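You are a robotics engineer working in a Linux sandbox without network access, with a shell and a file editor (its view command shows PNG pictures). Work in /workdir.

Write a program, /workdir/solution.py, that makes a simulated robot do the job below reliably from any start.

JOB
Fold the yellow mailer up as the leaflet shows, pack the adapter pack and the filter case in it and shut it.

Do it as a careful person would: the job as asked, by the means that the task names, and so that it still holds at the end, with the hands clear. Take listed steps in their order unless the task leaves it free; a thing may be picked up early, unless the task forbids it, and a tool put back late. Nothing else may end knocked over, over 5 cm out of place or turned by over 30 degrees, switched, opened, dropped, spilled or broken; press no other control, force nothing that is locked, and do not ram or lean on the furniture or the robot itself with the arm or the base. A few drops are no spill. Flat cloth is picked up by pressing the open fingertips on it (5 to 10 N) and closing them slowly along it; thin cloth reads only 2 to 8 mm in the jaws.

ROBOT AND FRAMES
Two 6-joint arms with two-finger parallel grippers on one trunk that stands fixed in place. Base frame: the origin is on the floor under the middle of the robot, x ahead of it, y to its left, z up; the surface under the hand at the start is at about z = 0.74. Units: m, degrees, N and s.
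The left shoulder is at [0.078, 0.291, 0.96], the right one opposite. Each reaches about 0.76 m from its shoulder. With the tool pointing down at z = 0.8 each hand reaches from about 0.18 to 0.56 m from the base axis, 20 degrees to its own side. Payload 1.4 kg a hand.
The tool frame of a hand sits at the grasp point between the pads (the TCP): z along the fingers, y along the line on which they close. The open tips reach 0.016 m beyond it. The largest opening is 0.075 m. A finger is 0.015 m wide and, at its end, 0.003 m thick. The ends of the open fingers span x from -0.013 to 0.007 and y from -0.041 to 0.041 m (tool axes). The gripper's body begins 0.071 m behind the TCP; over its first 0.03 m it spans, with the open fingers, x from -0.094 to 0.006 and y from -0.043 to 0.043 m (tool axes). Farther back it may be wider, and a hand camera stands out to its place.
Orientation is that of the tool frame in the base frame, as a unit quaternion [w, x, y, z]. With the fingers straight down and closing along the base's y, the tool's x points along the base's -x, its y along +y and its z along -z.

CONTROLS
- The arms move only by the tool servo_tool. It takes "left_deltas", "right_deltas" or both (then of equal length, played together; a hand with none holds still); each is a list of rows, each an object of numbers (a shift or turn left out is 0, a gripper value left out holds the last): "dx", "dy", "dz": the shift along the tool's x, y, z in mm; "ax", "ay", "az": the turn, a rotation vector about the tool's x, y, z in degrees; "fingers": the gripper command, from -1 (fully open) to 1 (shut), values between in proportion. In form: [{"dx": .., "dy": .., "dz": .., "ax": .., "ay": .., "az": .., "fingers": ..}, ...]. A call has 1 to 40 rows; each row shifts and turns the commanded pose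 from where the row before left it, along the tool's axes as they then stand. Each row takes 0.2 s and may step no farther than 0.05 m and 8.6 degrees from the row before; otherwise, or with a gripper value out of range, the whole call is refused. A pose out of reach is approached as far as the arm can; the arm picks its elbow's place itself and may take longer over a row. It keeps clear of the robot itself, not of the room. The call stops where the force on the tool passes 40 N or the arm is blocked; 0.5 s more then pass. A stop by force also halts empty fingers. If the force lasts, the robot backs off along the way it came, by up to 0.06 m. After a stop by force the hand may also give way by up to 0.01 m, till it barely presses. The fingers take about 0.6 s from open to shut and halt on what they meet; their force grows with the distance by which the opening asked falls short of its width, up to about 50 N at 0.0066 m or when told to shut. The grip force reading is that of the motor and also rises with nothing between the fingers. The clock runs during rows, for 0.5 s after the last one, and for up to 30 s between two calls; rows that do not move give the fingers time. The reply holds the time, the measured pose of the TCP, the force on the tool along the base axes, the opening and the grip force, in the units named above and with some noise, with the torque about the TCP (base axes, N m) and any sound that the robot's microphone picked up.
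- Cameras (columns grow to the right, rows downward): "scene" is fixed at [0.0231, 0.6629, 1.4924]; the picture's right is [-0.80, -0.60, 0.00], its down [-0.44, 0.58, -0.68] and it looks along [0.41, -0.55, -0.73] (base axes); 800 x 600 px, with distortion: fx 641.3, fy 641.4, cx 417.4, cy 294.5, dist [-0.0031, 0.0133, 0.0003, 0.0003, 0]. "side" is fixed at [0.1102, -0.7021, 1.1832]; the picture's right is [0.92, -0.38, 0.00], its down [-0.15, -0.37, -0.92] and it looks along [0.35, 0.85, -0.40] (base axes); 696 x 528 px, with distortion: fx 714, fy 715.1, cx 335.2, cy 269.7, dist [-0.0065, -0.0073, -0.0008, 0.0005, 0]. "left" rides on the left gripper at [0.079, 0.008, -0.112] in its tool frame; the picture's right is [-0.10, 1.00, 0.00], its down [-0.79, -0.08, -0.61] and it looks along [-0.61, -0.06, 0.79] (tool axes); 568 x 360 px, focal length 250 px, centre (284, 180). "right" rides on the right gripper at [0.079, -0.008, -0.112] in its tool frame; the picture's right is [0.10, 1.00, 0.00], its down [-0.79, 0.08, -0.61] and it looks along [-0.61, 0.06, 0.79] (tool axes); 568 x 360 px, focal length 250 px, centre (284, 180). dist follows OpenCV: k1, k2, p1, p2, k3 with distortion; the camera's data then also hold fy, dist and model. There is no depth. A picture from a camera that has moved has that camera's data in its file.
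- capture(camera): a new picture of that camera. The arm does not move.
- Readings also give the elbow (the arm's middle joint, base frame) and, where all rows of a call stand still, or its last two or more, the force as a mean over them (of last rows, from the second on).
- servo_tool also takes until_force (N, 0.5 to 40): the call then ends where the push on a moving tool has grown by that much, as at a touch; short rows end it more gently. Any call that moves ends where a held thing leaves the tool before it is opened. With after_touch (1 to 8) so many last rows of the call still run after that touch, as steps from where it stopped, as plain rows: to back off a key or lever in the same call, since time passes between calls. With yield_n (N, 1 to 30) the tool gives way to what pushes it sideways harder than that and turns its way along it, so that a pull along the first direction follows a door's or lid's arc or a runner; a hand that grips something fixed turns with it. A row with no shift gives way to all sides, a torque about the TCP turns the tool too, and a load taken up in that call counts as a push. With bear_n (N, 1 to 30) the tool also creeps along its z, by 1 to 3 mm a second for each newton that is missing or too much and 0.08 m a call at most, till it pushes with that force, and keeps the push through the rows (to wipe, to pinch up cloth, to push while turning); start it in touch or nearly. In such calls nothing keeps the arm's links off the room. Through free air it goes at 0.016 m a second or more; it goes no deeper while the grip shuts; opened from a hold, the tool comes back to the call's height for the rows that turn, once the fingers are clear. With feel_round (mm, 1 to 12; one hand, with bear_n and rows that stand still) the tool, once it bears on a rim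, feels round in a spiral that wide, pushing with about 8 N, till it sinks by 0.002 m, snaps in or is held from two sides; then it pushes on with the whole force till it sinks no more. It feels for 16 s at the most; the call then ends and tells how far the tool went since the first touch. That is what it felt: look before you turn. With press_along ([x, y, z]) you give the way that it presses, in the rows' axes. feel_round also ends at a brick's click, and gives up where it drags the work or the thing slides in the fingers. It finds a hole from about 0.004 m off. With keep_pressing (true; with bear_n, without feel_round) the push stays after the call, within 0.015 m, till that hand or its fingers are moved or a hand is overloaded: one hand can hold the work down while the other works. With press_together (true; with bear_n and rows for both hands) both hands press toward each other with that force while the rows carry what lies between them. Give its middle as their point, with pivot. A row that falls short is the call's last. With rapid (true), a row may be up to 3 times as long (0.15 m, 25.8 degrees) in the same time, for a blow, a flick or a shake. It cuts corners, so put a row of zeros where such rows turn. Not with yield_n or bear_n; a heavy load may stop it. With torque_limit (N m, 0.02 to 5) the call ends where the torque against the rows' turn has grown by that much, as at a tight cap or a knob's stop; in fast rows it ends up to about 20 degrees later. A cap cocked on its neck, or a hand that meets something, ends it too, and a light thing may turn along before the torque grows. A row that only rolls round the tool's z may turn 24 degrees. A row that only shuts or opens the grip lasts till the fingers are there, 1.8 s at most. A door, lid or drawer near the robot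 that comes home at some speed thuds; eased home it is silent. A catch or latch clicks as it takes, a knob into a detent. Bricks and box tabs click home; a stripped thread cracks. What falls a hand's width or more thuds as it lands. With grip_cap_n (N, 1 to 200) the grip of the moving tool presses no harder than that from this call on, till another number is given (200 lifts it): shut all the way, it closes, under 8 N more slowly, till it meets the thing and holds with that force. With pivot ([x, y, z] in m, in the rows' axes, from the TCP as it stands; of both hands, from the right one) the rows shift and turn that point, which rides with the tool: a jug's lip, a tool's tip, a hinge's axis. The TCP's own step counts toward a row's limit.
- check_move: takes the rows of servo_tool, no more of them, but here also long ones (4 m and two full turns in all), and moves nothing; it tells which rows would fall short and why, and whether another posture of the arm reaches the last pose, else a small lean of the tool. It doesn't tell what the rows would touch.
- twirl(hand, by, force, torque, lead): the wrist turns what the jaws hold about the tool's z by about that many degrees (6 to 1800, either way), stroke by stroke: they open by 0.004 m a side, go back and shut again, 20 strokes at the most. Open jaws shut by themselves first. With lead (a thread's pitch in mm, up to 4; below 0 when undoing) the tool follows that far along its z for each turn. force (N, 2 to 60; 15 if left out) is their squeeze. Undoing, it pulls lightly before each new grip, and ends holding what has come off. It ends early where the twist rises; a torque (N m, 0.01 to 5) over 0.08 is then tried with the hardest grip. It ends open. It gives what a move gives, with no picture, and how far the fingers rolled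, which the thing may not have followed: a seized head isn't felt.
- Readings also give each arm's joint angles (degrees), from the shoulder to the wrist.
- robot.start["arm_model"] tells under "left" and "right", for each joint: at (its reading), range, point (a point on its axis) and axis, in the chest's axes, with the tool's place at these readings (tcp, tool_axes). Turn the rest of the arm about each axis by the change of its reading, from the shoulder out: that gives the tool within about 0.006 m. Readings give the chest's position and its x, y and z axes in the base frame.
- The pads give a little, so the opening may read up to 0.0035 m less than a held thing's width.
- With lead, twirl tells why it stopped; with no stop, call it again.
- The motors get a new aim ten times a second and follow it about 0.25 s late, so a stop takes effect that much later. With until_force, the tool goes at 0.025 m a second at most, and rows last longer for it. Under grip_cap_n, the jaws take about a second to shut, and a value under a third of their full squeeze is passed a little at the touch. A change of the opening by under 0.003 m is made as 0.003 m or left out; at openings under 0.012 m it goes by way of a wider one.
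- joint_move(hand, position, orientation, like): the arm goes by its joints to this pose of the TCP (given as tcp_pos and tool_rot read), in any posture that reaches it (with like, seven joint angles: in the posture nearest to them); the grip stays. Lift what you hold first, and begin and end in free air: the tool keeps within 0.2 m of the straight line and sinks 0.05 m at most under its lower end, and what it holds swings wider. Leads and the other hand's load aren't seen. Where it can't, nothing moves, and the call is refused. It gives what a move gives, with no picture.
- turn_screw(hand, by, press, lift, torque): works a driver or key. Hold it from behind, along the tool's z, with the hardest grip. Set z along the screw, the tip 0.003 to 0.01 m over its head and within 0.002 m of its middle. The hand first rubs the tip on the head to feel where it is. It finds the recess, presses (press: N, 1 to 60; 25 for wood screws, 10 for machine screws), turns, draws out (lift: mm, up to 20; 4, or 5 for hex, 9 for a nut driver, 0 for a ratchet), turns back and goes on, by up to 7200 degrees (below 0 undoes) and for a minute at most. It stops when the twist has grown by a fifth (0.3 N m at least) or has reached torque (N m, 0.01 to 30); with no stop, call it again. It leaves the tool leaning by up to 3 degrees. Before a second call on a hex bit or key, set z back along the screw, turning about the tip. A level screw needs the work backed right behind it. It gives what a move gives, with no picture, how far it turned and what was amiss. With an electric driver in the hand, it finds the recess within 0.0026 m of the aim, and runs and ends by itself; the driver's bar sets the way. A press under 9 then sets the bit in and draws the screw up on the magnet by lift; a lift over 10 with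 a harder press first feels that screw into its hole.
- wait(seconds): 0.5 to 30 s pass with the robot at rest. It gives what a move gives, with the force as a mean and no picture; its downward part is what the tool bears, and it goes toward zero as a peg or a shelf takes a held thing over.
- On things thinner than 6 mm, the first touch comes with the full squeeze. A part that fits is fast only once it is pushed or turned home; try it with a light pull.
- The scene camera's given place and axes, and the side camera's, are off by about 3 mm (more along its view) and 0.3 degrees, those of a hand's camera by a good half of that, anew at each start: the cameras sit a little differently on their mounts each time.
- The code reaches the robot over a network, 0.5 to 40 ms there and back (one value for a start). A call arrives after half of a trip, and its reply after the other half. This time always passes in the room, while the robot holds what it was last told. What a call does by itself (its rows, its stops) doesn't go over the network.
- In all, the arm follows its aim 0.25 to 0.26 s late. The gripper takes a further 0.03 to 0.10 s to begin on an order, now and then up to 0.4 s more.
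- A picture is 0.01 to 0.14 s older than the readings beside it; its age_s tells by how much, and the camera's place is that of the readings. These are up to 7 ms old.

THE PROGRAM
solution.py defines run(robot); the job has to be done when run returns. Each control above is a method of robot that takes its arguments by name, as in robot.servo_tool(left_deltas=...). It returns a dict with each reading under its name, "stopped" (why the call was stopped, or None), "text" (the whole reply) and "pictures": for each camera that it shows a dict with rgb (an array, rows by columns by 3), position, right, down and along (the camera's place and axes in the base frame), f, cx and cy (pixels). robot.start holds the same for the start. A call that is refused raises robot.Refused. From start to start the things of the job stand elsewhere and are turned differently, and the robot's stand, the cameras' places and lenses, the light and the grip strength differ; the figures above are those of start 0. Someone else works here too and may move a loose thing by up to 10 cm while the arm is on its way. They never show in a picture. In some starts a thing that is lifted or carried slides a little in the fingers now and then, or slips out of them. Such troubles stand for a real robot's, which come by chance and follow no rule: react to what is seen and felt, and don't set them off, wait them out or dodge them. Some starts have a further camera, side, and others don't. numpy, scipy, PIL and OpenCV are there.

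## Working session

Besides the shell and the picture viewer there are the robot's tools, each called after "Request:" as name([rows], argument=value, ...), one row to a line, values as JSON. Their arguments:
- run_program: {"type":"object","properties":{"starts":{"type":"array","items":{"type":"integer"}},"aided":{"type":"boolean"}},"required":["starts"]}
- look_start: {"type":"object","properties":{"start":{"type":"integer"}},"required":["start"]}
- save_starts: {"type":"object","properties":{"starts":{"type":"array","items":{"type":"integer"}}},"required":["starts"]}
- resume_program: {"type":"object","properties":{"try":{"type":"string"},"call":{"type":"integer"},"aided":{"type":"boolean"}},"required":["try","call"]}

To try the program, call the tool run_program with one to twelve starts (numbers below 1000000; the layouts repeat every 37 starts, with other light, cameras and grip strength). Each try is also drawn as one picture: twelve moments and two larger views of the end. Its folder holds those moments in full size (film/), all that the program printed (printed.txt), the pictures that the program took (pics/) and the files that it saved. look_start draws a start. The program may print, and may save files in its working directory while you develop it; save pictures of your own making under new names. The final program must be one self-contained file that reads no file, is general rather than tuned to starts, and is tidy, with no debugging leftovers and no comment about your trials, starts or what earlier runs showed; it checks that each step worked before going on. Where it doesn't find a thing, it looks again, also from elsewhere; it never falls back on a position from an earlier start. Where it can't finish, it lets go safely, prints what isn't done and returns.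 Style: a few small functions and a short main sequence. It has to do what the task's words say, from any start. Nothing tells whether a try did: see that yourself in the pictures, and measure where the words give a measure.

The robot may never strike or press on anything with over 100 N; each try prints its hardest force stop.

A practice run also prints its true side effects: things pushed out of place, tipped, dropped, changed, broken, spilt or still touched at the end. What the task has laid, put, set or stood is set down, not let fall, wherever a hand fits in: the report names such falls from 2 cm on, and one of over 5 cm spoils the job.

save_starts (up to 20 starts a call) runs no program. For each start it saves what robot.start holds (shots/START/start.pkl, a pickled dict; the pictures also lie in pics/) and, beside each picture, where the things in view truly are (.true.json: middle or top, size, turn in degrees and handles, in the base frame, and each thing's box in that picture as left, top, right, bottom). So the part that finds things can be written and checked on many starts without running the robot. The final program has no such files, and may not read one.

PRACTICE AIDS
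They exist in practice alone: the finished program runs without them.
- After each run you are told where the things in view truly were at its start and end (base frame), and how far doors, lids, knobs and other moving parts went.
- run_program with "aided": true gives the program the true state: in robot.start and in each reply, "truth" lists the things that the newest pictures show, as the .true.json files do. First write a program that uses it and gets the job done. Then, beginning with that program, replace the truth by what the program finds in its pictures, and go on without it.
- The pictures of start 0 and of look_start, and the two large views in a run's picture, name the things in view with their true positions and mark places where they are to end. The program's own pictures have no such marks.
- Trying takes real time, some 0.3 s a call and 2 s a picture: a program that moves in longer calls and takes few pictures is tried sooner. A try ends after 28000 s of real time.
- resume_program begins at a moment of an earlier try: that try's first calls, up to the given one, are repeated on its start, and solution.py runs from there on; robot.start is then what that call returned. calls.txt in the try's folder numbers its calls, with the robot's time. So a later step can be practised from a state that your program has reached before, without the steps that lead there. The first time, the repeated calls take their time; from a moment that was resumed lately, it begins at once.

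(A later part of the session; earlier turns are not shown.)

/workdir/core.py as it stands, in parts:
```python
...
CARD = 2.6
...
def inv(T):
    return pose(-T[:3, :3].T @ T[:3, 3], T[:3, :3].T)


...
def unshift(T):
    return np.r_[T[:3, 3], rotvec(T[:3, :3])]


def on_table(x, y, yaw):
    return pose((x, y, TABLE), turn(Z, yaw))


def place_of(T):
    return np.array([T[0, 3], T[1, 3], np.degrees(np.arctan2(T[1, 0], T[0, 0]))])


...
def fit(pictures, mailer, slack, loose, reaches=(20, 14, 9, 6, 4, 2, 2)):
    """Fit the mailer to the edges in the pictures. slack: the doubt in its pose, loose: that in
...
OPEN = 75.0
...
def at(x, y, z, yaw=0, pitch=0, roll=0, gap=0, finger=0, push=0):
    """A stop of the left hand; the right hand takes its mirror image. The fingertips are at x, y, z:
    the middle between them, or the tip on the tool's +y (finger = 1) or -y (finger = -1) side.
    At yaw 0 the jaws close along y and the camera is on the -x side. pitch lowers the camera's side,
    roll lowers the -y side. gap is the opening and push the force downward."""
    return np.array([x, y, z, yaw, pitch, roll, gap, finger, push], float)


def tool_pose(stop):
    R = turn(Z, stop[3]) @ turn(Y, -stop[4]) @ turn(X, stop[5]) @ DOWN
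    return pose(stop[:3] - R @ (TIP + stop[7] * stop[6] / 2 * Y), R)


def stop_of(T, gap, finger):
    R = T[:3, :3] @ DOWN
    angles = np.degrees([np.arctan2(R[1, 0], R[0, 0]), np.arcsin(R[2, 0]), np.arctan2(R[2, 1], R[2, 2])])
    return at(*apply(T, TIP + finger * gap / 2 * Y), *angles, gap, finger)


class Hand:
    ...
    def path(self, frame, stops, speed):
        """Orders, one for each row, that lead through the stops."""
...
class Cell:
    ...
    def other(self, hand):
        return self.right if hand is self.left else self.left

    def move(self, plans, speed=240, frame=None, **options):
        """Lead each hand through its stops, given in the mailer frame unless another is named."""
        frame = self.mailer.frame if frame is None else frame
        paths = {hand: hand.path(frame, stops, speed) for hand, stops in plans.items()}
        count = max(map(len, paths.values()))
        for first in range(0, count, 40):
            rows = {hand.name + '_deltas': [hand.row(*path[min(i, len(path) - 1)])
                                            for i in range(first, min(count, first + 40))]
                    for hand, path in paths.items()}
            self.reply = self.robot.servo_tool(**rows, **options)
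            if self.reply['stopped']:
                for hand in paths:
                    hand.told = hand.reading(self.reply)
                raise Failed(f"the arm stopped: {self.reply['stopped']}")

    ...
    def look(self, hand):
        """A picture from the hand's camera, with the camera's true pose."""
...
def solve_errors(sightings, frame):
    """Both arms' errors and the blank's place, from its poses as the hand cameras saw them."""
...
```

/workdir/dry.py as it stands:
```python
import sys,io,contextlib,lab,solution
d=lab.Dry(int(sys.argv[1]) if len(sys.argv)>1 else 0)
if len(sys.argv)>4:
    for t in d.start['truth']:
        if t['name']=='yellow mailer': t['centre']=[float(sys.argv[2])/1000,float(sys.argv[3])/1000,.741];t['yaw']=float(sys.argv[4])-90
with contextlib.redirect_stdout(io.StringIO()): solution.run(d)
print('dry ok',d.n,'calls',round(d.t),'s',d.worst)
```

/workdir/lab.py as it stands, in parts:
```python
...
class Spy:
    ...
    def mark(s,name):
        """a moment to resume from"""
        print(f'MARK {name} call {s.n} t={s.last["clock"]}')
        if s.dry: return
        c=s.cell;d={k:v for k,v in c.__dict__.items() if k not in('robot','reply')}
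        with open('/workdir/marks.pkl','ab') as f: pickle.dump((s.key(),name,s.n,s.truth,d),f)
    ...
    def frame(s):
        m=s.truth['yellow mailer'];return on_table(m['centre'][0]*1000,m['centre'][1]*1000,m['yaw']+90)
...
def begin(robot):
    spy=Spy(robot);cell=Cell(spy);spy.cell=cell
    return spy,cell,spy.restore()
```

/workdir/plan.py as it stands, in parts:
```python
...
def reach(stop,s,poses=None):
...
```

```bash
cd /workdir && cat dev.py | head -150; cat solution.py; cat t2.py; cat p3.py | head -60; ls runs
```

```text
import numpy as np,pickle,time
from kin import *
np.set_printoptions(precision=1,suppress=True,linewidth=200)
class Bot:
    def __init__(s,robot):
        s.robot=robot;s.r=robot.start;s.cmd={h:readpose(s.r,h) for h in SIDE};s.log=[];s.n=0
        s.grip={h:1-2*s.r[h+'_gripper_width']/0.075 for h in SIDE}
        s.grip={h:float(np.clip(g,-1,1)) for h,g in s.grip.items()}
        s.truth={t['name'].replace('yellow mailer ',''):t for t in s.r.get('truth',[])}
        s.resumed=False
        import os
        if s.r['clock']>0 and os.path.exists('/workdir/state.pkl'):
            f=open('/workdir/state.pkl','rb');k=s.key();best=4
            try:
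                while True:
                    kk,st=pickle.load(f);d=np.abs(kk-k).sum()
                    if d<best+.3: best=min(best,d);s.cmd,s.grip,s.n,tr=st;s.truth={**tr,**s.truth};s.resumed=True
            except EOFError: pass
            print('resumed',s.resumed,s.n,round(best,2))
    def key(s): return np.r_[np.r_[s.r['left_tcp_pos'],s.r['right_tcp_pos'],s.r['left_gripper_width']/3,s.r['right_gripper_width']/3]*1000,readq(s.r,'left'),readq(s.r,'right')]
    def keep(s):
        with open('/workdir/state.pkl','ab') as f: pickle.dump((s.key(),(s.cmd,s.grip,s.n,s.truth)),f)
    def note(s,r):
        s.n+=1
        for t in r.get('truth',[]): s.truth[t['name'].replace('yellow mailer ','')]=t
    def play(s,paths,**kw):
        """paths: hand -> list of (pose, fingers), one per row"""
        n=max(len(p) for p in paths.values())
        for i in range(0,n,40):
            args={}
            for h,p in paths.items():
                p=(p+[p[-1]]*(n-len(p)))[i:i+40];rows=[]
                for T,g in p:
                    D=inv(s.cmd[h])@T;s.cmd[h]=T;s.grip[h]=g
                    rows.append(dict(zip(['dx','dy','dz','ax','ay','az','fingers'],map(float,[*D[:3,3],*rotvec(D[:3,:3]),g]))))
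                args[h+'_deltas']=rows
            s.r=s.robot.servo_tool(**args,**kw);s.note(s.r)
            s.log.append(dict(n=s.n,kind='move',cmd=dict(s.cmd),r={k:v for k,v in s.r.items() if k not in('pictures',)}))
            short=[k+': '+str(v) for k,v in s.r.items() if 'out of reach' in k]
            if s.r['stopped'] or short:
                print('STOP',s.n,s.r['stopped'],short)
                for h in paths: s.cmd[h]=readpose(s.r,h)
                s.keep();return False
            s.keep()
        return True
    def check(s,**paths):
        args={}
        for h,p in paths.items():
            A=s.cmd[h];rows=[]
            for T in p:
                D=inv(A)@T;A=T;rows.append(dict(zip(['dx','dy','dz','ax','ay','az'],map(float,[*D[:3,3],*rotvec(D[:3,:3])]))))
            args[h+'_deltas']=rows
        r=s.robot.check_move(**args);s.n+=1;return r['text']
    def line(s,h,goals,speed=200,spin=40,grip=None,start=None):
        A=s.cmd[h] if start is None else start;g=s.grip[h] if grip is None else grip;out=[]
        for B in (goals if isinstance(goals,list) else [goals]):
            D=inv(A)@B;n=max(1,int(np.ceil(max(np.linalg.norm(D[:3,3])/speed,np.linalg.norm(rotvec(D[:3,:3]))/spin)/0.2)))
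            out+=[(blend(A,B,(i+1)/n),g) for i in range(n)];A=B
        return out
    def go(s,h,goals,speed=200,spin=40,grip=None,**kw): return s.play({h:s.line(h,goals,speed,spin,grip)},**kw)
    def both(s,L,R,speed=200,spin=40,gl=None,gr=None,**kw): return s.play({'left':s.line('left',L,speed,spin,gl),'right':s.line('right',R,speed,spin,gr)},**kw)
    def snap(s,c,tag=''):
        r=s.robot.capture(camera=c);s.note(r);p=r['pictures'][c]
        s.log.append(dict(n=s.n,kind='pic',cam=c,pic=p,tag=tag,cmd=dict(s.cmd),truth=r.get('truth'),r={k:v for k,v in s.r.items() if k not in('pictures','arm_model')}))
        return p
    def show(s,h,tag=''):
        r=s.r;T=readpose(r,h)
        print(s.n,tag,h[0],'pos',T[:3,3],'err',T[:3,3]-s.cmd[h][:3,3],'rot',rotvec(T[:3,:3]@s.cmd[h][:3,:3].T),'F',r[h+'_wrist_force'],'w',r[h+'_gripper_width'])
    def angles(s):
        return ' '.join(f"{''.join(w[0] for w in k.split())}={t['now']:.0f}" for k,t in sorted(s.truth.items()) if 'now' in t)+f" M{s.truth['yellow mailer']['centre']} {s.truth['yellow mailer']['yaw']}"
    def save(s): pickle.dump(s.log,open('log.pkl','wb'))
class CalBot(Bot):
    """works with true poses given in the mailer's frame (z=0 on the table)"""
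    def setup(s,V,M):
        s.cal={h:Cal(h,V[h]) for h in SIDE};s.M=M
    def at(s,h): return inv(s.M)@s.cal[h].true(s.cmd[h])
    def real(s,h): return inv(s.M)@s.cal[h].true(readpose(s.r,h))
    def path(s,h,goals,speed=200,spin=38,grip=None,start=None):
        p=s.line(h,goals,speed,spin,grip,s.at(h) if start is None else start)
        p=[(s.cal[h].cmd(s.M@T),g) for T,g in p]
        m=min(margin(h,T) for T,g in p)
        if m<2: print('MARGIN',h,m,ik(h,p[-1][0]))
        return p
    def go(s,h,goals,speed=200,spin=38,grip=None,**kw): return s.play({h:s.path(h,goals,speed,spin,grip)},**kw)
    def both(s,L,R,speed=200,spin=38,gl=None,gr=None,**kw): return s.play({'left':s.path('left',L,speed,spin,gl),'right':s.path('right',R,speed,spin,gr)},**kw)
    def show(s,h,tag='',point=(-3,0,16)):
        p=apply(s.real(h),point);c=apply(s.at(h),point)
        print(s.n,tag,h[0],'tip',p,'off',p-c,'F',s.r[h+'_wrist_force'],'w',s.r[h+'_gripper_width'])
    def refresh(s):
        m=s.truth['yellow mailer'];s.M=pose((m['centre'][0]*1000,m['centre'][1]*1000,740),turn(Z,m['yaw']+90))
    def ang(s,*keys):
        d={''.join(w[0] for w in k.split()):t['now'] for k,t in s.truth.items() if 'now' in t};m=s.truth['yellow mailer']
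        return ' '.join(f'{k}={d.get(k)}' for k in keys)+f" M{m['centre']} {m['yaw']}"
def bot34(robot):
    b=CalBot(robot);b.setup(pickle.load(open('/workdir/cal34.pkl','rb')),pose((370.8,17,740),turn(Z,3.2)));return b
def locate(b,h):
    import blank0
    cam=b.snap(h);Tr=readpose(b.r,h);Tc=b.cal[h].true(Tr)@b.cal[h].E@inv(Tr)@blank0.campose(cam)
    b.refresh();C,n,res=blank0.fit(cam,inv(Tc)@b.M@pose((0,0,2.6)),(8,5,3,3))
    M=Tc@C;b.M=pose((M[0,3],M[1,3],740),turn(Z,np.degrees(np.arctan2(M[1,0],M[0,0]))))
    print('located',M[:3,3],rotvec(M[:3,:3]),n,round(res,2))
import caps as _c
_C,_SH=pickle.load(open('/workdir/caps.pkl','rb'))
def gap(TL,TR,gl=1,gr=1):
    ql,qr=ik('left',TL),ik('right',TR)
    a,b=_c.place(np.array([chain('left',ql)]),np.array([gl]),_C);c,d=_c.place(np.array([chain('right',qr)]),np.array([gr]),_C)
    D=_c.segdist(a[:,:,None],b[:,:,None],c[:,None],d[:,None])-_C[:,7][:,None]-_C[:,7]
    return D.min(),np.unravel_index(D[0].argmin(),D[0].shape)
def shelf(h,T,g=1):
    a,b=_c.place(np.array([chain(h,ik(h,T))]),np.array([g]),_C)
    t=np.linspace(0,1,9)[:,None];p=a[:,2:,None]+t*(b-a)[:,2:,None]
    dx=p[...,0]-_SH[0];dz=np.maximum(p[...,2]-_SH[2],_SH[1]-p[...,2])
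    return ((np.hypot(np.maximum(dx,0),np.maximum(dz,0))+np.minimum(np.maximum(dx,dz),0)).min(-1)-_C[2:,7]).min()
import geo
def clear(b,TL,TR,gl,gr):
    L=b.cal['left'].cmd(b.M@TL);R=b.cal['right'].cmd(b.M@TR)
    return dict(grip=round(geo.ggap(TL,TR,gl,gr)),arm=round(gap(L,R,gl,gr)[0]),shelf=(round(shelf('left',L,gl)),round(shelf('right',R,gr))),lim=(round(margin('left',L)),round(margin('right',R))))
class Fake:
    def __init__(s,n=34):
        import lib0;s.start=lib0.start(n)
def tip(p,yaw,pitch=0,roll=0,y=0): return hand(p,yaw,pitch,roll,(3,y,16))
DRY=False
KJ=np.array([250,300,115,15,15,10.])
def load(b,h,T,point,F):
    """pose to command (mailer frame) so that the hand stands at T and pushes with F (mailer axes) at tool point"""
    c=b.cal[h];W=inv(c.B)@b.M;q=ik(h,W@T);F=W[:3,:3]@np.asarray(F,float);p=apply(fk(h,q),point)
    tau=np.array([(apply(fk(h,q+.01*e),point)-p)@F/1000/np.radians(.01) for e in np.eye(6)])
    return inv(W)@fk(h,q+np.degrees(tau/KJ))
TIP=(3,0,15)
def tip(p,yaw,pitch=0,roll=0,y=0): return hand(p,yaw,pitch,roll,(3,y,15))
def pressing(b,h,T,F=15,point=TIP): return load(b,h,T,point,(0,0,-F))
import sys;sys.path.insert(0,'/workdir')
from dev import *
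def run(robot):
    b=bot34(robot);b.refresh();b.grip={h:max(-1,g) for h,g in b.grip.items()}
    L=lambda z:tip((-82,25,z),-90,35)
    b.go('left',[tip((-82,0,70),0,0,-30),L(60),L(15)],grip=0)
    b.go('left',pressing(b,'left',L(4.5),18),speed=40);b.show('left','',TIP)
    R=lambda y,z,roll=20:tip((-84,y,z),0,0,roll)
    arc=lambda a,r:R(-85-r*np.cos(np.radians(a)),1.3+r*np.sin(np.radians(a)))
    b.go('right',[R(-150,120),R(-150,8)],grip=1)
    b.go('right',[R(-125,8),arc(40,36)],speed=80)
    for top in (65,85,105,125,145,160,172):
        b.go('right',[arc(a,36) for a in np.linspace(30,top,6)],speed=100);s=b.ang('rfe')
        b.go('right',[arc(a,36) for a in np.linspace(top,10,6)],speed=100);print(top,s,b.ang('rfe'))
    for k in range(3): b.r=robot.wait(seconds=5);b.note(b.r);print('5s',b.ang('rfe'))
    b.save()
from lab import *
S=pickle.load(open('sight34.pkl','rb'));st=lib0.start(34);H={h:Hand(h,st) for h in S};rng=np.random.default_rng(0)
for n in (2,3,4,6):
    E=[]
    for k in range(4):
        pick={h:rng.choice(20,n,replace=False) for h in S}
        w,fr=solve_errors({H[h]:[S[h][i] for i in pick[h]] for h in S},on_table(370,15,3))
        for h in S:
            for i,(rd,seen) in enumerate(S[h]):
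                if i not in pick[h]:
                    mount=shift(np.array({'left':[-0.74,0.23,1.5,0,0,0],'right':[-0.32,1.48,-0.82,-.16,0,0]}[h]))
                    E.append(apply(inv(fr)@H[h].true(rd),TIP)-apply(inv(mount@seen),TIP))
    print(n,np.sqrt(np.mean(np.square(E),0)).round(2).tolist(),np.abs(E).max(0))
from plan import *
PS=[(400,120,0),(400,200,0),(380,270,0),(400,200,15),(380,270,15)]
B=dict(fw=88,bw=88,fe=88,be=88)
H=at(-56.5,52,28,-90,30,0,3)
rep('holder',H,1,F(**B),None,PS,True)
for tag,st,f in [('k0',at(0,235,15,0,25,-50),dict(low=25)),('k1',at(0,190,15,0,25,-50),dict(low=15)),('k2',at(5,159,70,0,30,-42),dict(low=45)),('k3',at(10,124,95,0,35,-35),dict(low=70)),
  ('k4',at(10,91,102,0,35,-25,30,-1),dict(low=90)),('k5',at(10,57,92,0,35,-25,50,-1),dict(low=90,lwt=25,liw=25)),('k6',at(10,44,65,0,35,-25,55,-1),dict(low=90,lwt=45,liw=45)),
  ('k7',at(10,48,36,0,35,-12,46,-1),dict(low=90,lwt=70,liw=65)),('k8',at(10,55,25,0,35,0,37,-1),dict(low=90,lwt=80,liw=75)),('k9',at(10,80,25,0,35,0,9,-1),dict(low=90,lwt=90,liw=90))]:
    rep(tag,st,1,F(**B,**f),H,PS,True)
print('wing')
for lid in (0,-14):
    fr=[]
    for a in (0,30,60,90,120,150,172):
        t=np.radians(a-8);A=panel_poses(F(**B,lid=lid))[3]
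        fr.append((at(*apply(A,(117.5+60,77.3+36*np.cos(t),36*np.sin(t)))),F(**B,lid=lid,llw=a,ow=90,wt=90,iw=90),('llw',)))
    search(fr,range(-120,31,15),range(0,91,15),range(-60,61,10),PS)
003_start0
004_start0
005_start34
006_start34
007_start34
008_start34
009_start34
010_start34
011_start34
012_start34
013_start34
014_start34
015_start34
016_start34
017_start34
018_start34
019_start34
020_start34
021_start34
022_start34
023_start34
024_start34
025_start34
026_start34
027_start34
028_start34
029_start34
```

View /workdir/start0/pics/000_scene.png

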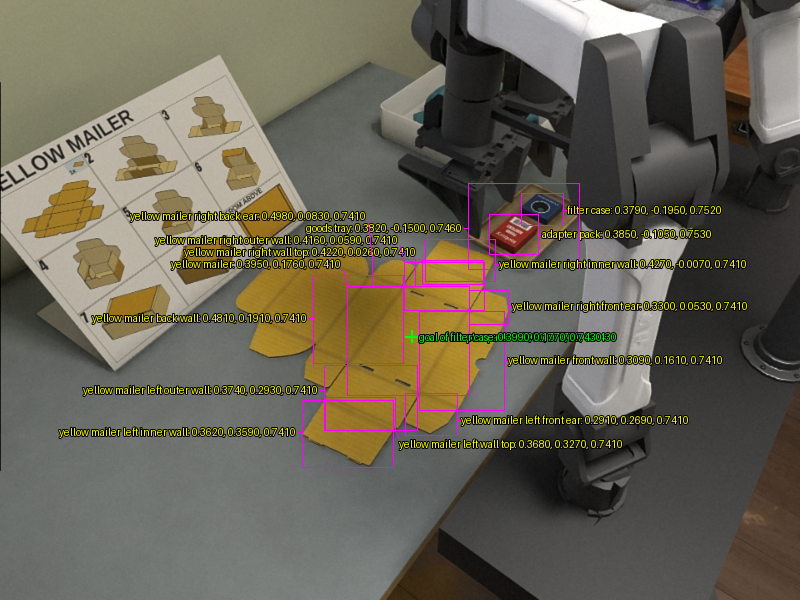

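```bash
cd /workdir && cp solution.py old/solution_ear.py && cat >> core.py <<'EOF'


# ---------------------------------------------------------------- steps

HOME = on_table(400, 0, 0)
PARK = at(-60, 330, 220, -20, 10, -10, OPEN)
VIEWS = [at(0, 40, 170, 0, 0, 0), at(-10, 110, 130, 0, 15, -40), at(0, 90, 140, -80, 35, 0),
         at(-50, 30, 140, -80, 0, 20), at(-50, 40, 130, -20, 30, -10)]


def settle(stop):
    return [stop] * 3


def calibrate(cell):
    """Look at the flat blank from several sides with each hand and work out the arms' errors."""
    sightings = {}
    for hand in (cell.left, cell.right):
        cell.move({cell.other(hand): [cell.park(cell.other(hand))]})
        sightings[hand] = []
        for view in VIEWS:
            cell.move({hand: settle(view)})
            picture = cell.look(hand)
            seen, share = fit([picture], cell.mailer, [20, 20, 20, 4, 4, 4], {}, (36, 28, 20, 14, 9, 6, 4, 2, 2))
            print(hand.name, round(share, 2), unshift(inv(cell.mailer.frame) @ seen.frame))
            if share > 0.5:
                sightings[hand].append((picture.reading, picture.on_tool @ inv(picture.pose) @ seen.frame))
    worst, cell.mailer.frame = solve_errors(sightings, cell.mailer.frame)
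    print('worst', worst, place_of(cell.mailer.frame))
EOF
python - <<'EOF'
import re
s=open('/workdir/core.py').read()
s=s.replace('''    def move(self, plans''','''    def park(self, hand):
        """The stop at which the hand is out of the other's way."""
        side = on_table(340, hand.s * 330 + 0.8 * self.mailer.frame[1, 3], 0)
        return stop_of(inv(self.mailer.frame) @ side @ tool_pose(at(0, 0, 200) * hand.mirror), 0, 0) * hand.mirror

    def move(self, plans''')
s=s.replace('''HOME = on_table(400, 0, 0)
PARK = at(-60, 330, 220, -20, 10, -10, OPEN)
''','')
open('/workdir/core.py','w').write(s)
EOF
cat > solution.py <<'EOF'
import sys;sys.path.insert(0,'/workdir')
from lab import *
def run(robot):
    spy,cell,res=begin(robot);L,R=cell.left,cell.right
    if not res:
        cell.mailer.frame=spy.frame()
        calibrate(cell);spy.mark('cal')
EOF
python dry.py 0
```

```text
!! 1 calibrate 459 grip,arm,shelf,limL,limR [  inf 139.8 172.    2.7  15.1] rows [0 0 0 0 0] [19. 16. 92. 72. 90. 19.]
Traceback (most recent call last):
  File "/workdir/dry.py", line 6, in <module>
    with contextlib.redirect_stdout(io.StringIO()): solution.run(d)
                                                    ~~~~~~~~~~~~^^^
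  File "/workdir/solution.py", line 7, in run
    calibrate(cell);spy.mark('cal')
    ~~~~~~~~~^^^^^^
  File "/workdir/core.py", line 462, in calibrate
    cell.move({hand: settle(view)})
    ~~~~~~~~~^^^^^^^^^^^^^^^^^^^^^^
  File "/workdir/core.py", line 401, in move
    paths = {hand: hand.path(frame, stops, speed) for hand, stops in plans.items()}
                   ~~~~~~~~~^^^^^^^^^^^^^^^^^^^^^
  File "/workdir/core.py", line 366, in path
    orders = [self.order(frame, stop) for stop in line]
              ~~~~~~~~~~^^^^^^^^^^^^^
  File "/workdir/core.py", line 350, in order
    q = joints(self.s, inv(self.foot) @ frame @ tool_pose(stop))
  File "/workdir/core.py", line 297, in joints
    raise Failed('a place is out of reach')
core.Failed: a place is out of reach
```

```bash
cd /workdir && python tab.py; cat tab.py
```

```text
0 [0.395, 0.176, 0.741] -80.0 4 [('adap', [0.385, -0.105], -3.0), ('filt', [0.379, -0.195], -3.0), ('good', [0.382, -0.15], -3.0)] [0.02 0.66 1.49] 
1 [0.32, 0.228, 0.741] -113.0 4 [('adap', [0.388, -0.13], -173.0), ('filt', [0.376, -0.041], -173.0)] [0.04 0.65 1.48] 
2 [0.417, 0.047, 0.741] -94.0 4 [('adap', [0.597, -0.298], 158.0), ('filt', [0.631, -0.215], 158.0)] [ 0.37 -0.78  1.53] 
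3 [0.515, 0.279, 0.741] -90.0 4 [('adap', [0.462, -0.115], 92.0), ('filt', [0.552, -0.112], 92.0), ('good', [0.507, -0.113], 92.0)] [ 0.54 -0.78  1.48] 
4 [0.317, 0.136, 0.741] -151.0 4 [('adap', [0.286, -0.217], 14.0), ('filt', [0.308, -0.305], 14.0), ('good', [0.297, -0.261], 14.0)] [-0.13  0.84  1.65] 
5 [0.488, 0.282, 0.741] -80.0 4 [('adap', [0.527, -0.118], 108.0), ('filt', [0.612, -0.089], 108.0)] [-0.15  0.61  1.9 ] 
6 [0.401, 0.219, 0.741] -87.0 4 [('adap', [0.326, -0.053], 76.0), ('filt', [0.414, -0.075], 76.0)] [0.   0.72 1.45] 
7 [0.469, 0.296, 0.741] -105.0 4 [('adap', [0.456, -0.083], -72.0), ('filt', [0.371, -0.111], -72.0), ('wash', [0.675, -0.328], 180.0)] [0.5  0.76 1.57] 
8 [0.346, 0.073, 0.741] -89.0 4 [('adap', [0.252, -0.227], 44.0), ('filt', [0.314, -0.291], 44.0), ('good', [0.283, -0.259], 44.0)] [ 0.36 -1.01  1.67] 
9 [0.389, 0.179, 0.741] -98.0 4 [('adap', [0.305, -0.13], 93.0), ('filt', [0.394, -0.126], 93.0)] [-0.01  0.66  1.44] 
10 [0.406, 0.107, 0.741] -61.0 4 [('adap', [0.429, -0.177], -106.0), ('filt', [0.343, -0.152], -106.0), ('good', [0.386, -0.164], -106.0)] [-0.02  0.74  1.35] 
11 [0.353, 0.088, 0.741] -95.0 4 [('adap', [0.471, -0.262], 155.0), ('filt', [0.509, -0.18], 155.0), ('good', [0.49, -0.221], 155.0)] [0.38 0.63 1.46] 
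12 [0.411, 0.013, 0.741] -83.0 4 [('adap', [0.29, -0.295], 73.0), ('filt', [0.376, -0.321], 73.0), ('good', [0.333, -0.308], 73.0)] [0.55 0.81 1.35] 
13 [0.33, 0.175, 0.741] -123.0 4 [('adap', [0.526, -0.135], -90.0), ('filt', [0.436, -0.135], -90.0)] [0.32 0.62 1.61] 
14 [0.306, 0.061, 0.741] -64.0 4 [('adap', [0.251, -0.255], 80.0), ('filt', [0.34, -0.271], 80.0), ('good', [0.295, -0.263], 80.0)] [0.81 0.37 1.6 ] 
15 [0.417, 0.052, 0.741] -146.0 4 [('adap', [0.485, -0.379], -107.0), ('filt', [0.399, -0.352], -107.0), ('good', [0.442, -0.366], -107.0)] [ 0.48 -1.09  1.8 ] 
16 [0.337, 0.166, 0.741] -92.0 4 [('adap', [0.298, -0.19], 34.0), ('filt', [0.349, -0.264], 34.0), ('good', [0.323, -0.227], 34.0)] [0.08 0.67 1.5 ] 
17 [0.366, 0.257, 0.741] -103.0 4 [('adap', [0.347, -0.202], 171.0), ('filt', [0.362, -0.113], 171.0)] [-0.    0.73  1.39] 
18 [0.438, 0.139, 0.741] -117.0 4 [('adap', [0.598, -0.159], -113.0), ('filt', [0.515, -0.124], -113.0)] [ 0.24 -0.57  1.62] 
19 [0.453, 0.165, 0.741] -54.0 4 [('adap', [0.422, -0.238], -129.0), ('filt', [0.352, -0.181], -129.0)] [ 0.2  -0.56  1.7 ] 
20 [0.402, 0.088, 0.741] -115.0 4 [('adap', [0.421, -0.221], -84.0), ('filt', [0.331, -0.23], -84.0)] [0.05 0.62 1.39] 
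21 [0.411, 0.141, 0.741] -121.0 4 [('adap', [0.388, -0.247], 0.0), ('filt', [0.389, -0.337], 0.0), ('good', [0.388, -0.292], 0.0), ('wash', [0.625, -0.528], 180.0)] [-0.43 -0.77  2.22] 
22 [0.467, 0.064, 0.741] -21.0 4 [('adap', [0.551, -0.239], -69.0), ('filt', [0.466, -0.271], -69.0), ('good', [0.508, -0.255], -69.0)] [0.91 0.58 1.55] 
23 [0.416, 0.181, 0.741] -84.0 4 [('adap', [0.428, -0.169], 6.0), ('filt', [0.437, -0.258], 6.0)] [ 0.2  -0.5   1.67] 
24 [0.452, 0.284, 0.741] -98.0 4 [('adap', [0.433, -0.116], -163.0), ('filt', [0.407, -0.03], -163.0)] [ 0.15 -0.43  1.67] 
25 [0.4, 0.303, 0.741] 140.0 4 [('adap', [0.432, -0.092], -56.0), ('filt', [0.358, -0.142], -56.0)] [-0.04  1.02  1.53] 
26 [0.467, 0.241, 0.741] -67.0 4 [('adap', [0.483, -0.104], -85.0), ('filt', [0.394, -0.112], -85.0)] [0.46 0.66 1.73] 
27 [0.364, 0.107, 0.741] -107.0 4 [('adap', [0.314, -0.3], -177.0), ('filt', [0.31, -0.21], -177.0), ('good', [0.312, -0.255], -177.0)] [-0.26  0.73  1.69] 
28 [0.341, 0.097, 0.741] -92.0 4 [('adap', [0.437, -0.265], 117.0), ('filt', [0.517, -0.224], 117.0)] [0.47 0.68 1.42] 
29 [0.458, 0.245, 0.741] -18.0 4 [('adap', [0.519, -0.089], 100.0), ('filt', [0.608, -0.074], 100.0)] [0.03 0.96 1.77] 
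30 [0.437, 0.189, 0.741] -118.0 4 [('adap', [0.453, -0.196], -171.0), ('filt', [0.438, -0.108], -171.0)] [0.09 0.61 1.48] 
31 [0.318, 0.261, 0.741] -56.0 4 [('adap', [0.538, -0.079], -115.0), ('filt', [0.456, -0.041], -115.0)] [0.   1.02 1.71] 
32 [0.444, 0.1, 0.741] -109.0 4 [('adap', [0.443, -0.251], 126.0), ('filt', [0.516, -0.199], 126.0), ('good', [0.479, -0.225], 126.0)] [ 0.33 -0.67  1.63] 
33 [0.301, 0.151, 0.741] -19.0 4 [('adap', [0.285, -0.273], 26.0), ('filt', [0.325, -0.353], 26.0)] [ 0.61 -0.82  1.39] 
34 [0.371, 0.017, 0.741] -87.0 4 [('adap', [0.537, -0.299], -126.0), ('filt', [0.463, -0.247], -126.0)] [ 0.21 -0.7   1.61] 
35 [0.454, 0.049, 0.741] -121.0 4 [('adap', [0.544, -0.286], 86.0), ('filt', [0.634, -0.292], 86.0)] [0.54 0.67 1.58] 
36 [0.461, 0.185, 0.741] -36.0 4 [('adap', [0.42, -0.226], 169.0), ('filt', [0.438, -0.137], 169.0)] [ 0.54 -0.79  1.45] 
{'teal t-shirt', 'yellow mailer left wall top', 'yellow mailer left front ear', 'yellow mailer back wall', 'yellow mailer front wall', 'filter case', 'washing basket', 'adapter pack', 'yellow mailer inside', 'yellow mailer left inner wall', 'yellow mailer right lid wing', 'goods tray', 'yellow mailer right outer wall', 'yellow mailer lid', 'yellow mailer right front ear', 'yellow mailer tuck flap', 'yellow mailer right inner wall', 'yellow mailer right back ear', 'yellow mailer right wall top', 'yellow mailer left outer wall', 'yellow mailer left back ear', 'yellow mailer', 'yellow mailer left lid wing'}
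import json,glob,pickle,numpy as np
names=set()
for s in range(37):
    th={}
    for c in ['scene','side','left','right']:
        try:
            for t in json.load(open(f'shots/{s}/pics/000_{c}.true.json'))['things']: th[t['name']]=t
        except Exception as e: pass
    d=pickle.load(open(f'shots/{s}/start.pkl','rb'))
    m=th['yellow mailer'];i=th['yellow mailer inside']
    names|=set(th)
    g=[(k[:4],v['centre'][:2],v['yaw']) for k,v in th.items() if 'mailer' not in k and 'size' in v]
    print(s,m['centre'],m['yaw'],len(d['pictures']),g, np.round(d['pictures']['scene']['position'],2), set([tuple(m['size'])]) if m['size']!=[0.176, 0.113, 0.003] else '')
print(names)
```

View /workdir/v/top0.png

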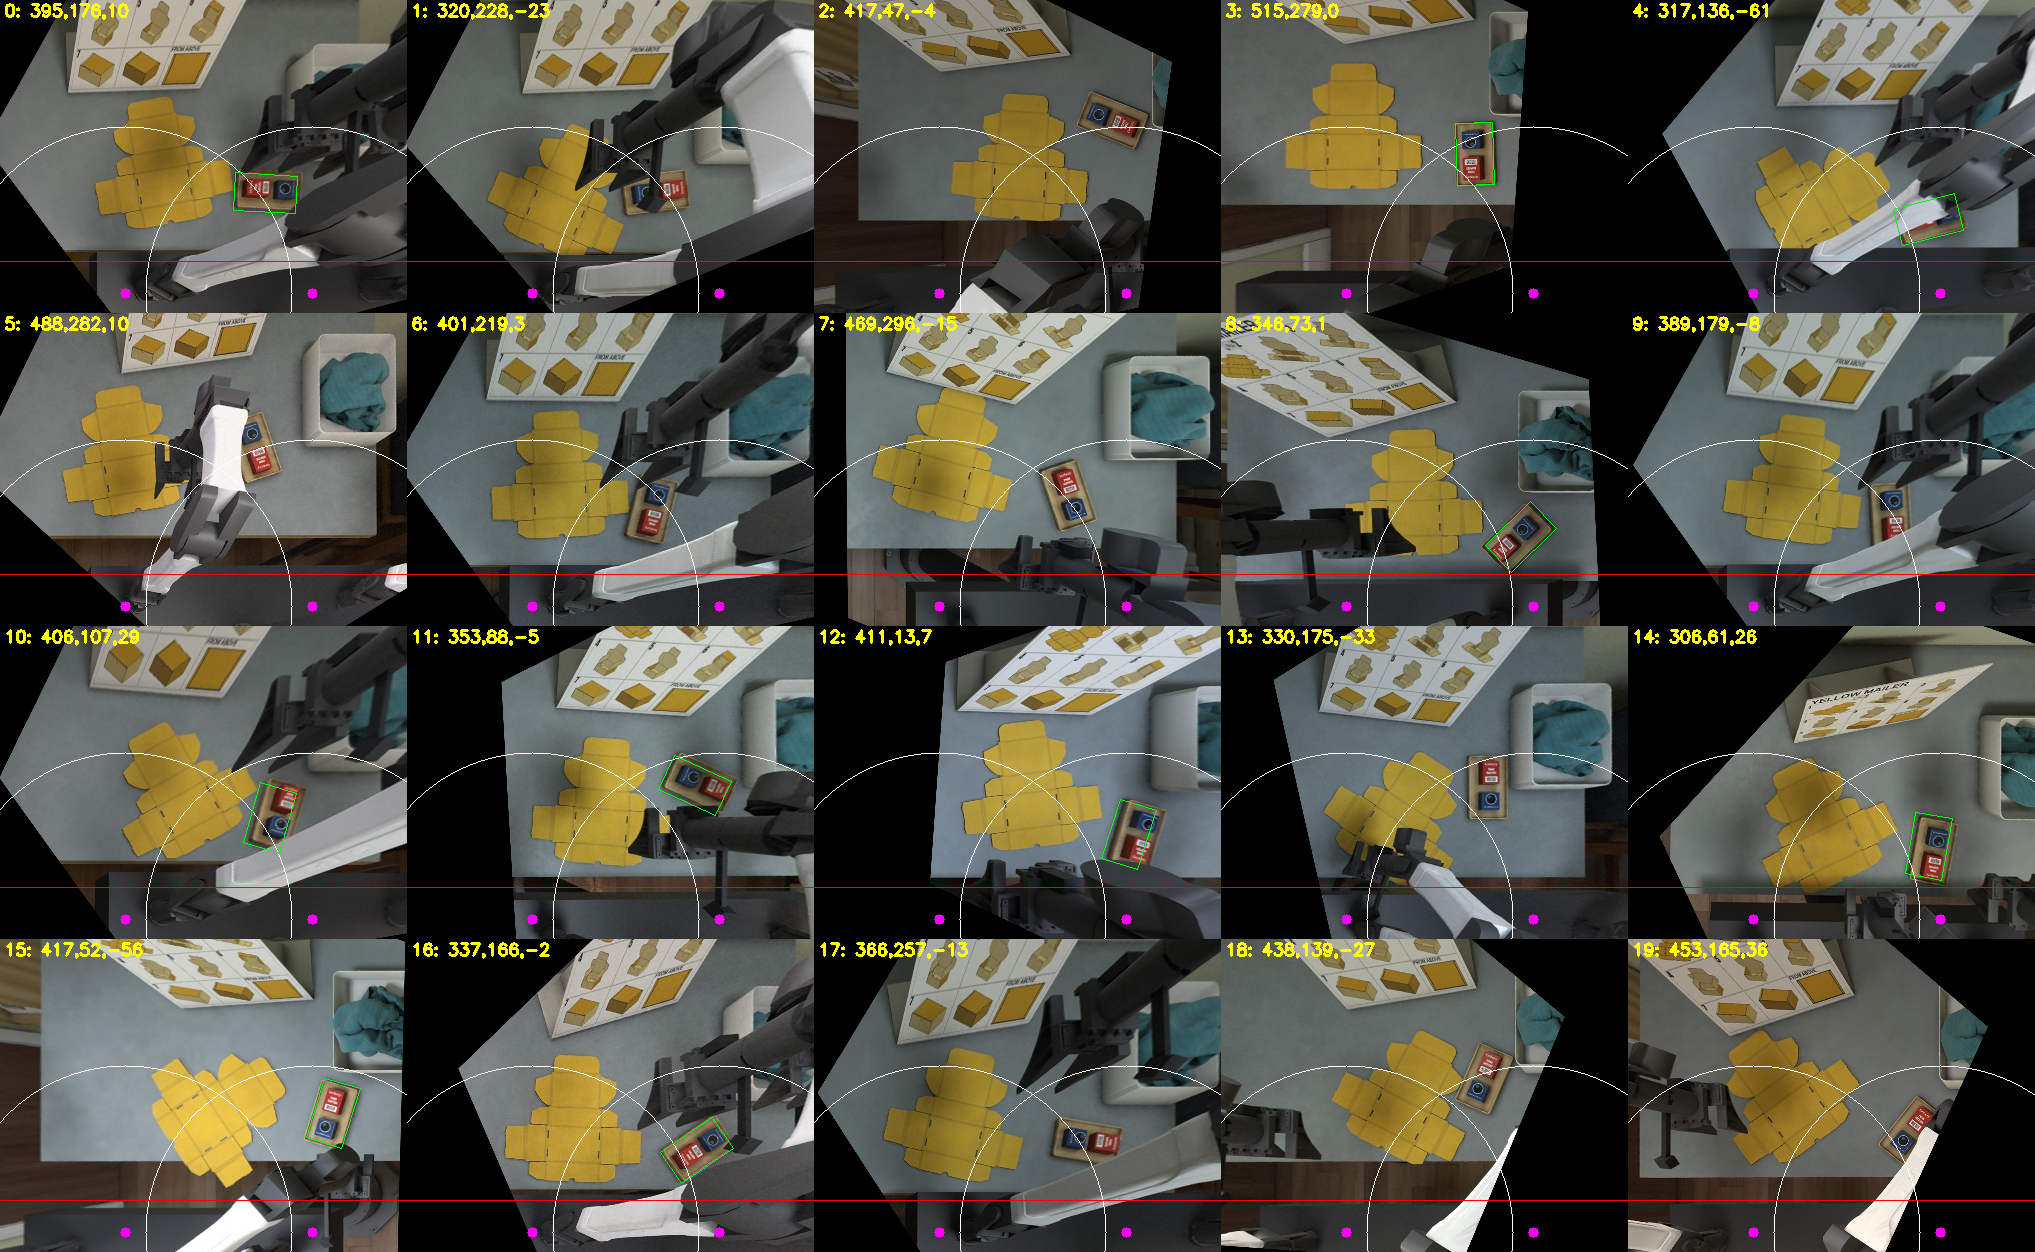

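```bash
cd /workdir && cat > p4.py <<'EOF'
from plan import *
PS=[(400,100,0),(400,200,0),(380,270,15),(340,270,15)]
for v in [at(0,70,150,0,0,-25), at(-10,130,110,0,15,-45), at(0,110,130,-75,40,10), at(-60,90,130,-70,30,25), at(-60,60,130,-20,30,-20),at(-60,80,130,-30,20,-20),at(-30,100,130,-90,35,0)]:
    print(v[:6],reach(v,1,PS),'|',reach(v,-1,PS))
print('catch')
for p in (0,10,20,25):
  for r in (30,20,2.5,-35):
    v=at(-47,25,2.6,-90,p,r,75,1);print(v[:6],reach(v,1,PS),'|',reach(v,-1,PS))
EOF
python p4.py
```

```text
[  0.  70. 150.   0.   0. -25.] 31(J4) 23(J4) 27(J4) 28(J4) | 33(J4) 19(J3) far far
[-10. 130. 110.   0.  15. -45.] 41(J5) 29(J4) 33(J4) 31(J4) | 52(J5) 60(J5) 53(J5) 55(J5)
[  0. 110. 130. -75.  40.  10.] 46(J3) 36(J6) 37(J6) 30(J6) | 60(J3) 74(J4) 57(J3) 67(J3)
[-60.  90. 130. -70.  30.  25.] 27(J3) 24(J3) 18(J3) 14(J3) | 59(J3) 63(J4) 63(J4) 64(J4)
[-60.  60. 130. -20.  30. -20.] 41(J3) 43(J3) 35(J3) 29(J3) | 64(J3) 65(J4) 52(J3) 60(J4)
[-60.  80. 130. -30.  20. -20.] 48(J4) 38(J4) 40(J4) 37(J4) | 55(J4) 49(J4) 24(J3) 38(J4)
[-30. 100. 130. -90.  35.   0.] 36(J6) 14(J6) 14(J6) 9(J6) | 55(J4) 53(J4) 29(J3) 41(J4)
catch
[-47.   25.    2.6 -90.    0.   30. ] 35(J3) 17(J3) 13(J3) 6(J3)S-18 | 60(J5) 3(J3) far far
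[-47.   25.    2.6 -90.    0.   20. ] 41(J3) 24(J3) 19(J3) 11(J3)S13 | 52(J4) far far far
[-47.   25.    2.6 -90.    0.    2.5] 56(J3) 41(J3) 34(J3) 25(J3) | 34(J4) far far far
[-47.   25.    2.6 -90.    0.  -35. ] 10(J4) 15(J4) 21(J4) 28(J4) | far far far far
[-47.   25.    2.6 -90.   10.   30. ] 28(J3) 12(J3) 7(J3)S11 -1(J3)S-18 | 64(J5) 43(J3) 32(J3) 38(J3)S-18
[-47.   25.    2.6 -90.   10.   20. ] 34(J3) 20(J3) 13(J3) 5(J3)S9 | 68(J4) 36(J3) 13(J3) 27(J3)S8
[-47.   25.    2.6 -90.   10.    2.5] 48(J3) 36(J3) 29(J3) 19(J3) | 50(J4) far far far
[-47.   25.    2.6 -90.   10.  -35. ] 15(J4) 17(J4) 23(J4) 29(J4) | far far far far
[-47.   25.    2.6 -90.   20.   30. ] 22(J3) 9(J3) 2(J3)S4 -6(J3)S-20 | 67(J3) 57(J2) 51(J3) 54(J2)S-14
[-47.   25.    2.6 -90.   20.   20. ] 27(J3) 16(J3) 8(J3) -0(J3)S3 | 70(J3) 57(J3) 43(J3) 50(J3)S12
[-47.   25.    2.6 -90.   20.    2.5] 42(J3) 34(J3) 25(J3) 16(J3) | 66(J4) 44(J3) far 26(J3)
[-47.   25.    2.6 -90.   20.  -35. ] 18(J4) 16(J4) 23(J4) 27(J6) | -3(J4) far far far
[-47.   25.    2.6 -90.   25.   30. ] 19(J3) 7(J3) -0(J3)S0 -9(J3)S-22 | 62(J3) 60(J2) 55(J2) 57(J2)S-12
[-47.   25.    2.6 -90.   25.   20. ] 24(J3) 15(J3) 7(J3) -2(J3)S-1 | 65(J3) 61(J2) 52(J3) 58(J2)S13
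[-47.   25.    2.6 -90.   25.    2.5] 39(J3) 33(J3) 24(J3) 15(J3) | 73(J4) 55(J3) 26(J3) 40(J3)
[-47.   25.    2.6 -90.   25.  -35. ] 19(J4) 16(J4) 22(J6) 21(J6) | 9(J4) far far far
```

```bash
cd /workdir && python - <<'EOF'
s=open('/workdir/core.py').read()
a=s.index('VIEWS =');b=s.index('def settle')
s=s[:a]+'''VIEWS = [at(-10, 130, 110, 0, 15, -45), at(-60, 60, 130, -20, 30, -20), at(-60, 90, 130, -70, 30, 25),
         at(-30, 100, 130, -80, 40, -5), at(-50, 90, 130, -30, 15, -20)]


'''+s[b:]
s+='''

def changed(stop, **values):
    names = 'x y z yaw pitch roll gap finger push'.split()
    return np.array([values.get(name, old) for name, old in zip(names, stop)], float)


def above(stop, height):
    return changed(stop, z=stop[2] + height, push=0)


def press(cell, hand, stop, height=40):
    """Come down on a place and push on it."""
    cell.move({hand: [above(stop, height), above(stop, 8)]})
    cell.move({hand: [above(stop, 0), above(stop, 0), stop, stop]}, speed=50)


def arc(crease, radius, degrees, sense=1):
    """Across and up of a point that swings about a crease."""
    return crease + sense * radius * np.cos(np.radians(degrees)), CARD / 2 + radius * np.sin(np.radians(degrees))


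def catch_front_wall(cell, hand, gap):
    """With one tip on the floor, nip the front wall's edge with the other and rock it up."""
    stop = at(-47, 25, CARD, -90, 0, 2.5, gap, 1, 18)
    press(cell, hand, stop, 30)
    cell.move({hand: [changed(stop, gap=gap - 12)] * 5}, grip_cap_n=4)
    cell.move({hand: [changed(stop, gap=gap - 20, roll=-30)] * 2})
'''
open('/workdir/core.py','w').write(s)
EOF
grep -n "grip_cap" -r runs/02[4-7]*/ old/*.py 2>/dev/null | head; ls runs/027_start34; cat runs/027_start34/printed.txt | head -40; ls old
```

```text
runs/024_start34/solution.py:12:    b.go('left',[I(-48,-4,2.5,70)]*5,grip=0,grip_cap_n=5);w=show('shut')
runs/026_start34/solution.py:14:    b.go('left',[I(-66,2.6,2.5,70,18)]*5,grip=0,grip_cap_n=4);w=show('shut')
runs/027_start34/solution.py:14:        b.go('left',[I(-66,2.6,2.5,70,12)]*5,grip=0.6,grip_cap_n=4);w=show('shut')
calls.txt
film
film.png
log.pkl
printed.txt
solution.py
resumed False 0
2 press in [-80.2 -70.4   1.9] out [ -80.7 -145.3   -0.9] w 74.9 F [2.2, -2.8, 15.5] 0.0 rfe=3.5 M[0.37, 0.02, 0.742] -88.0
3 shut in [-79.7 -72.6   1.8] out [ -80.1 -137.5   -0.7] w 65.0 F [3.1, -2.1, 15.2] 8.9 rfe=3.9 M[0.37, 0.02, 0.742] -88.0
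4 15 in [-79.1 -74.5   2. ] out [ -79.4 -130.9   18.5] w 58.8 F [2.3, -2.1, 14.8] 5.9 rfe=26.9 M[0.37, 0.021, 0.742] -88.0
5 30 in [-78.8 -74.    2.7] out [ -79.1 -118.2   29. ] w 51.5 F [1.0, -3.4, 7.6] 2.9 rfe=35.9 M[0.371, 0.025, 0.742] -89.0
6 open in [-79.1 -73.2   2.4] out [ -80.  -136.4   41.2] w 74.1 F [-0.8, -0.3, 8.6] 0.0 rfe=15.2 M[0.372, 0.027, 0.742] -89.0
7 away in [-82.2 -70.7  22. ] out [ -82.3 -135.    59.8] w 74.6 F [0.1, 0.6, -2.8] 0.1 rfe=15.2 M[0.372, 0.028, 0.742] -89.0
9 press in [-78.9 -69.7   1.5] out [ -79.3 -144.3   -1.3] w 74.6 F [-0.9, 2.4, 16.8] 0.0 rfe=15.2 M[0.372, 0.028, 0.742] -89.0
10 shut in [-79.1 -71.7   1.6] out [ -79.5 -134.8   -1.3] w 63.2 F [-0.6, 2.4, 15.4] 3.0 rfe=15.2 M[0.371, 0.027, 0.742] -89.0
11 15 in [-79.2 -71.7   1.9] out [ -79.5 -124.8   15.9] w 54.9 F [3.1, -2.9, 15.7] 5.3 rfe=27.8 M[0.371, 0.027, 0.742] -89.0
12 30 in [-79.3 -71.5   2.1] out [ -79.7 -114.9   27.6] w 50.4 F [2.3, -2.4, 10.3] 2.3 rfe=39.2 M[0.372, 0.029, 0.742] -90.0
13 45 in [-78.5 -70.2   4. ] out [ -79.2 -102.6   36.6] w 46.0 F [1.2, -1.8, 11.0] 6.6 rfe=53.2 M[0.372, 0.031, 0.742] -90.0
14 open in [-79.7 -69.6   2.7] out [ -80.7 -121.5   56. ] w 74.4 F [1.7, 0.2, 6.3] 0.0 rfe=23.2 M[0.372, 0.031, 0.742] -90.0
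15 away in [-79.7 -70.4  21. ] out [ -80.1 -123.    74.4] w 74.9 F [-0.4, 0.0, -2.8] 0.0 rfe=23.2 M[0.371, 0.032, 0.742] -91.0
17 press in [-81.4 -70.4   1.4] out [ -81.7 -145.3   -1.3] w 74.9 F [-1.3, 0.7, 16.6] 0.0 rfe=8.4 M[0.371, 0.032, 0.742] -91.0
18 shut in [-82.3 -72.5   1.4] out [ -82.8 -132.7   -1.4] w 60.3 F [-0.8, 0.5, 16.9] 2.4 rfe=5.1 M[0.37, 0.031, 0.742] -90.0
19 15 in [-82.7 -74.1   2.5] out [ -83.  -109.8   11.6] w 36.9 F [1.6, 0.2, 11.5] 0.2 rfe=11.3 M[0.37, 0.03, 0.742] -90.0
20 30 in [-81.4 -73.1   2.5] out [-81.6 -90.3  12.3] w 19.8 F [1.3, -2.6, 9.7] 0.1 rfe=15.4 M[0.37, 0.029, 0.742] -90.0
21 open in [-81.3 -70.2   2.7] out [ -82.7 -122.1   56. ] w 74.4 F [1.4, -2.5, 5.9] 0.1 rfe=15.8 M[0.37, 0.03, 0.742] -90.0
22 away in [-80.4 -70.2  22.3] out [ -80.8 -122.9   75.5] w 74.9 F [0.9, -0.8, -3.1] 0.0 rfe=15.8 M[0.37, 0.032, 0.742] -91.0
24 press in [-79.1 -69.7   2.2] out [ -79.3 -144.5   -0.5] w 74.9 F [2.7, -5.0, 14.9] 0.0 rfe=15.8 M[0.37, 0.032, 0.742] -91.0
25 shut in [-79.8 -71.3   1.7] out [ -80.2 -134.7   -1.2] w 63.4 F [-0.7, 2.4, 14.9] 2.7 rfe=15.8 M[0.369, 0.03, 0.742] -90.0
26 15 in [-79.5 -71.9   2.1] out [ -79.8 -121.3   15. ] w 51.0 F [0.1, -0.1, 14.4] 6.3 rfe=17.4 M[0.369, 0.03, 0.742] -90.0
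27 30 in [-79.7 -70.7   2.2] out [ -80.  -114.2   27.8] w 50.4 F [2.6, -1.5, 11.0] 2.3 rfe=33.7 M[0.369, 0.03, 0.742] -90.0
28 45 in [-78.5 -70.8   4.7] out [ -79.  -102.4   36.4] w 44.7 F [-0.4, -2.6, 11.5] 7.7 rfe=48.1 M[0.369, 0.031, 0.742] -91.0
29 open in [-79.8 -69.7   2.9] out [ -80.7 -121.8   55.6] w 74.1 F [3.9, -1.6, 8.1] 0.1 rfe=21.8 M[0.369, 0.031, 0.742] -91.0
30 away in [-81.  -68.5  22.3] out [ -81.2 -121.3   75.4] w 74.9 F [0.5, -0.5, -2.3] 0.0 rfe=21.8 M[0.368, 0.032, 0.742] -91.0
3s rfe=21.8 M[0.368, 0.032, 0.742] -91.0
dev.py
dry.py
solution_ear.py
```

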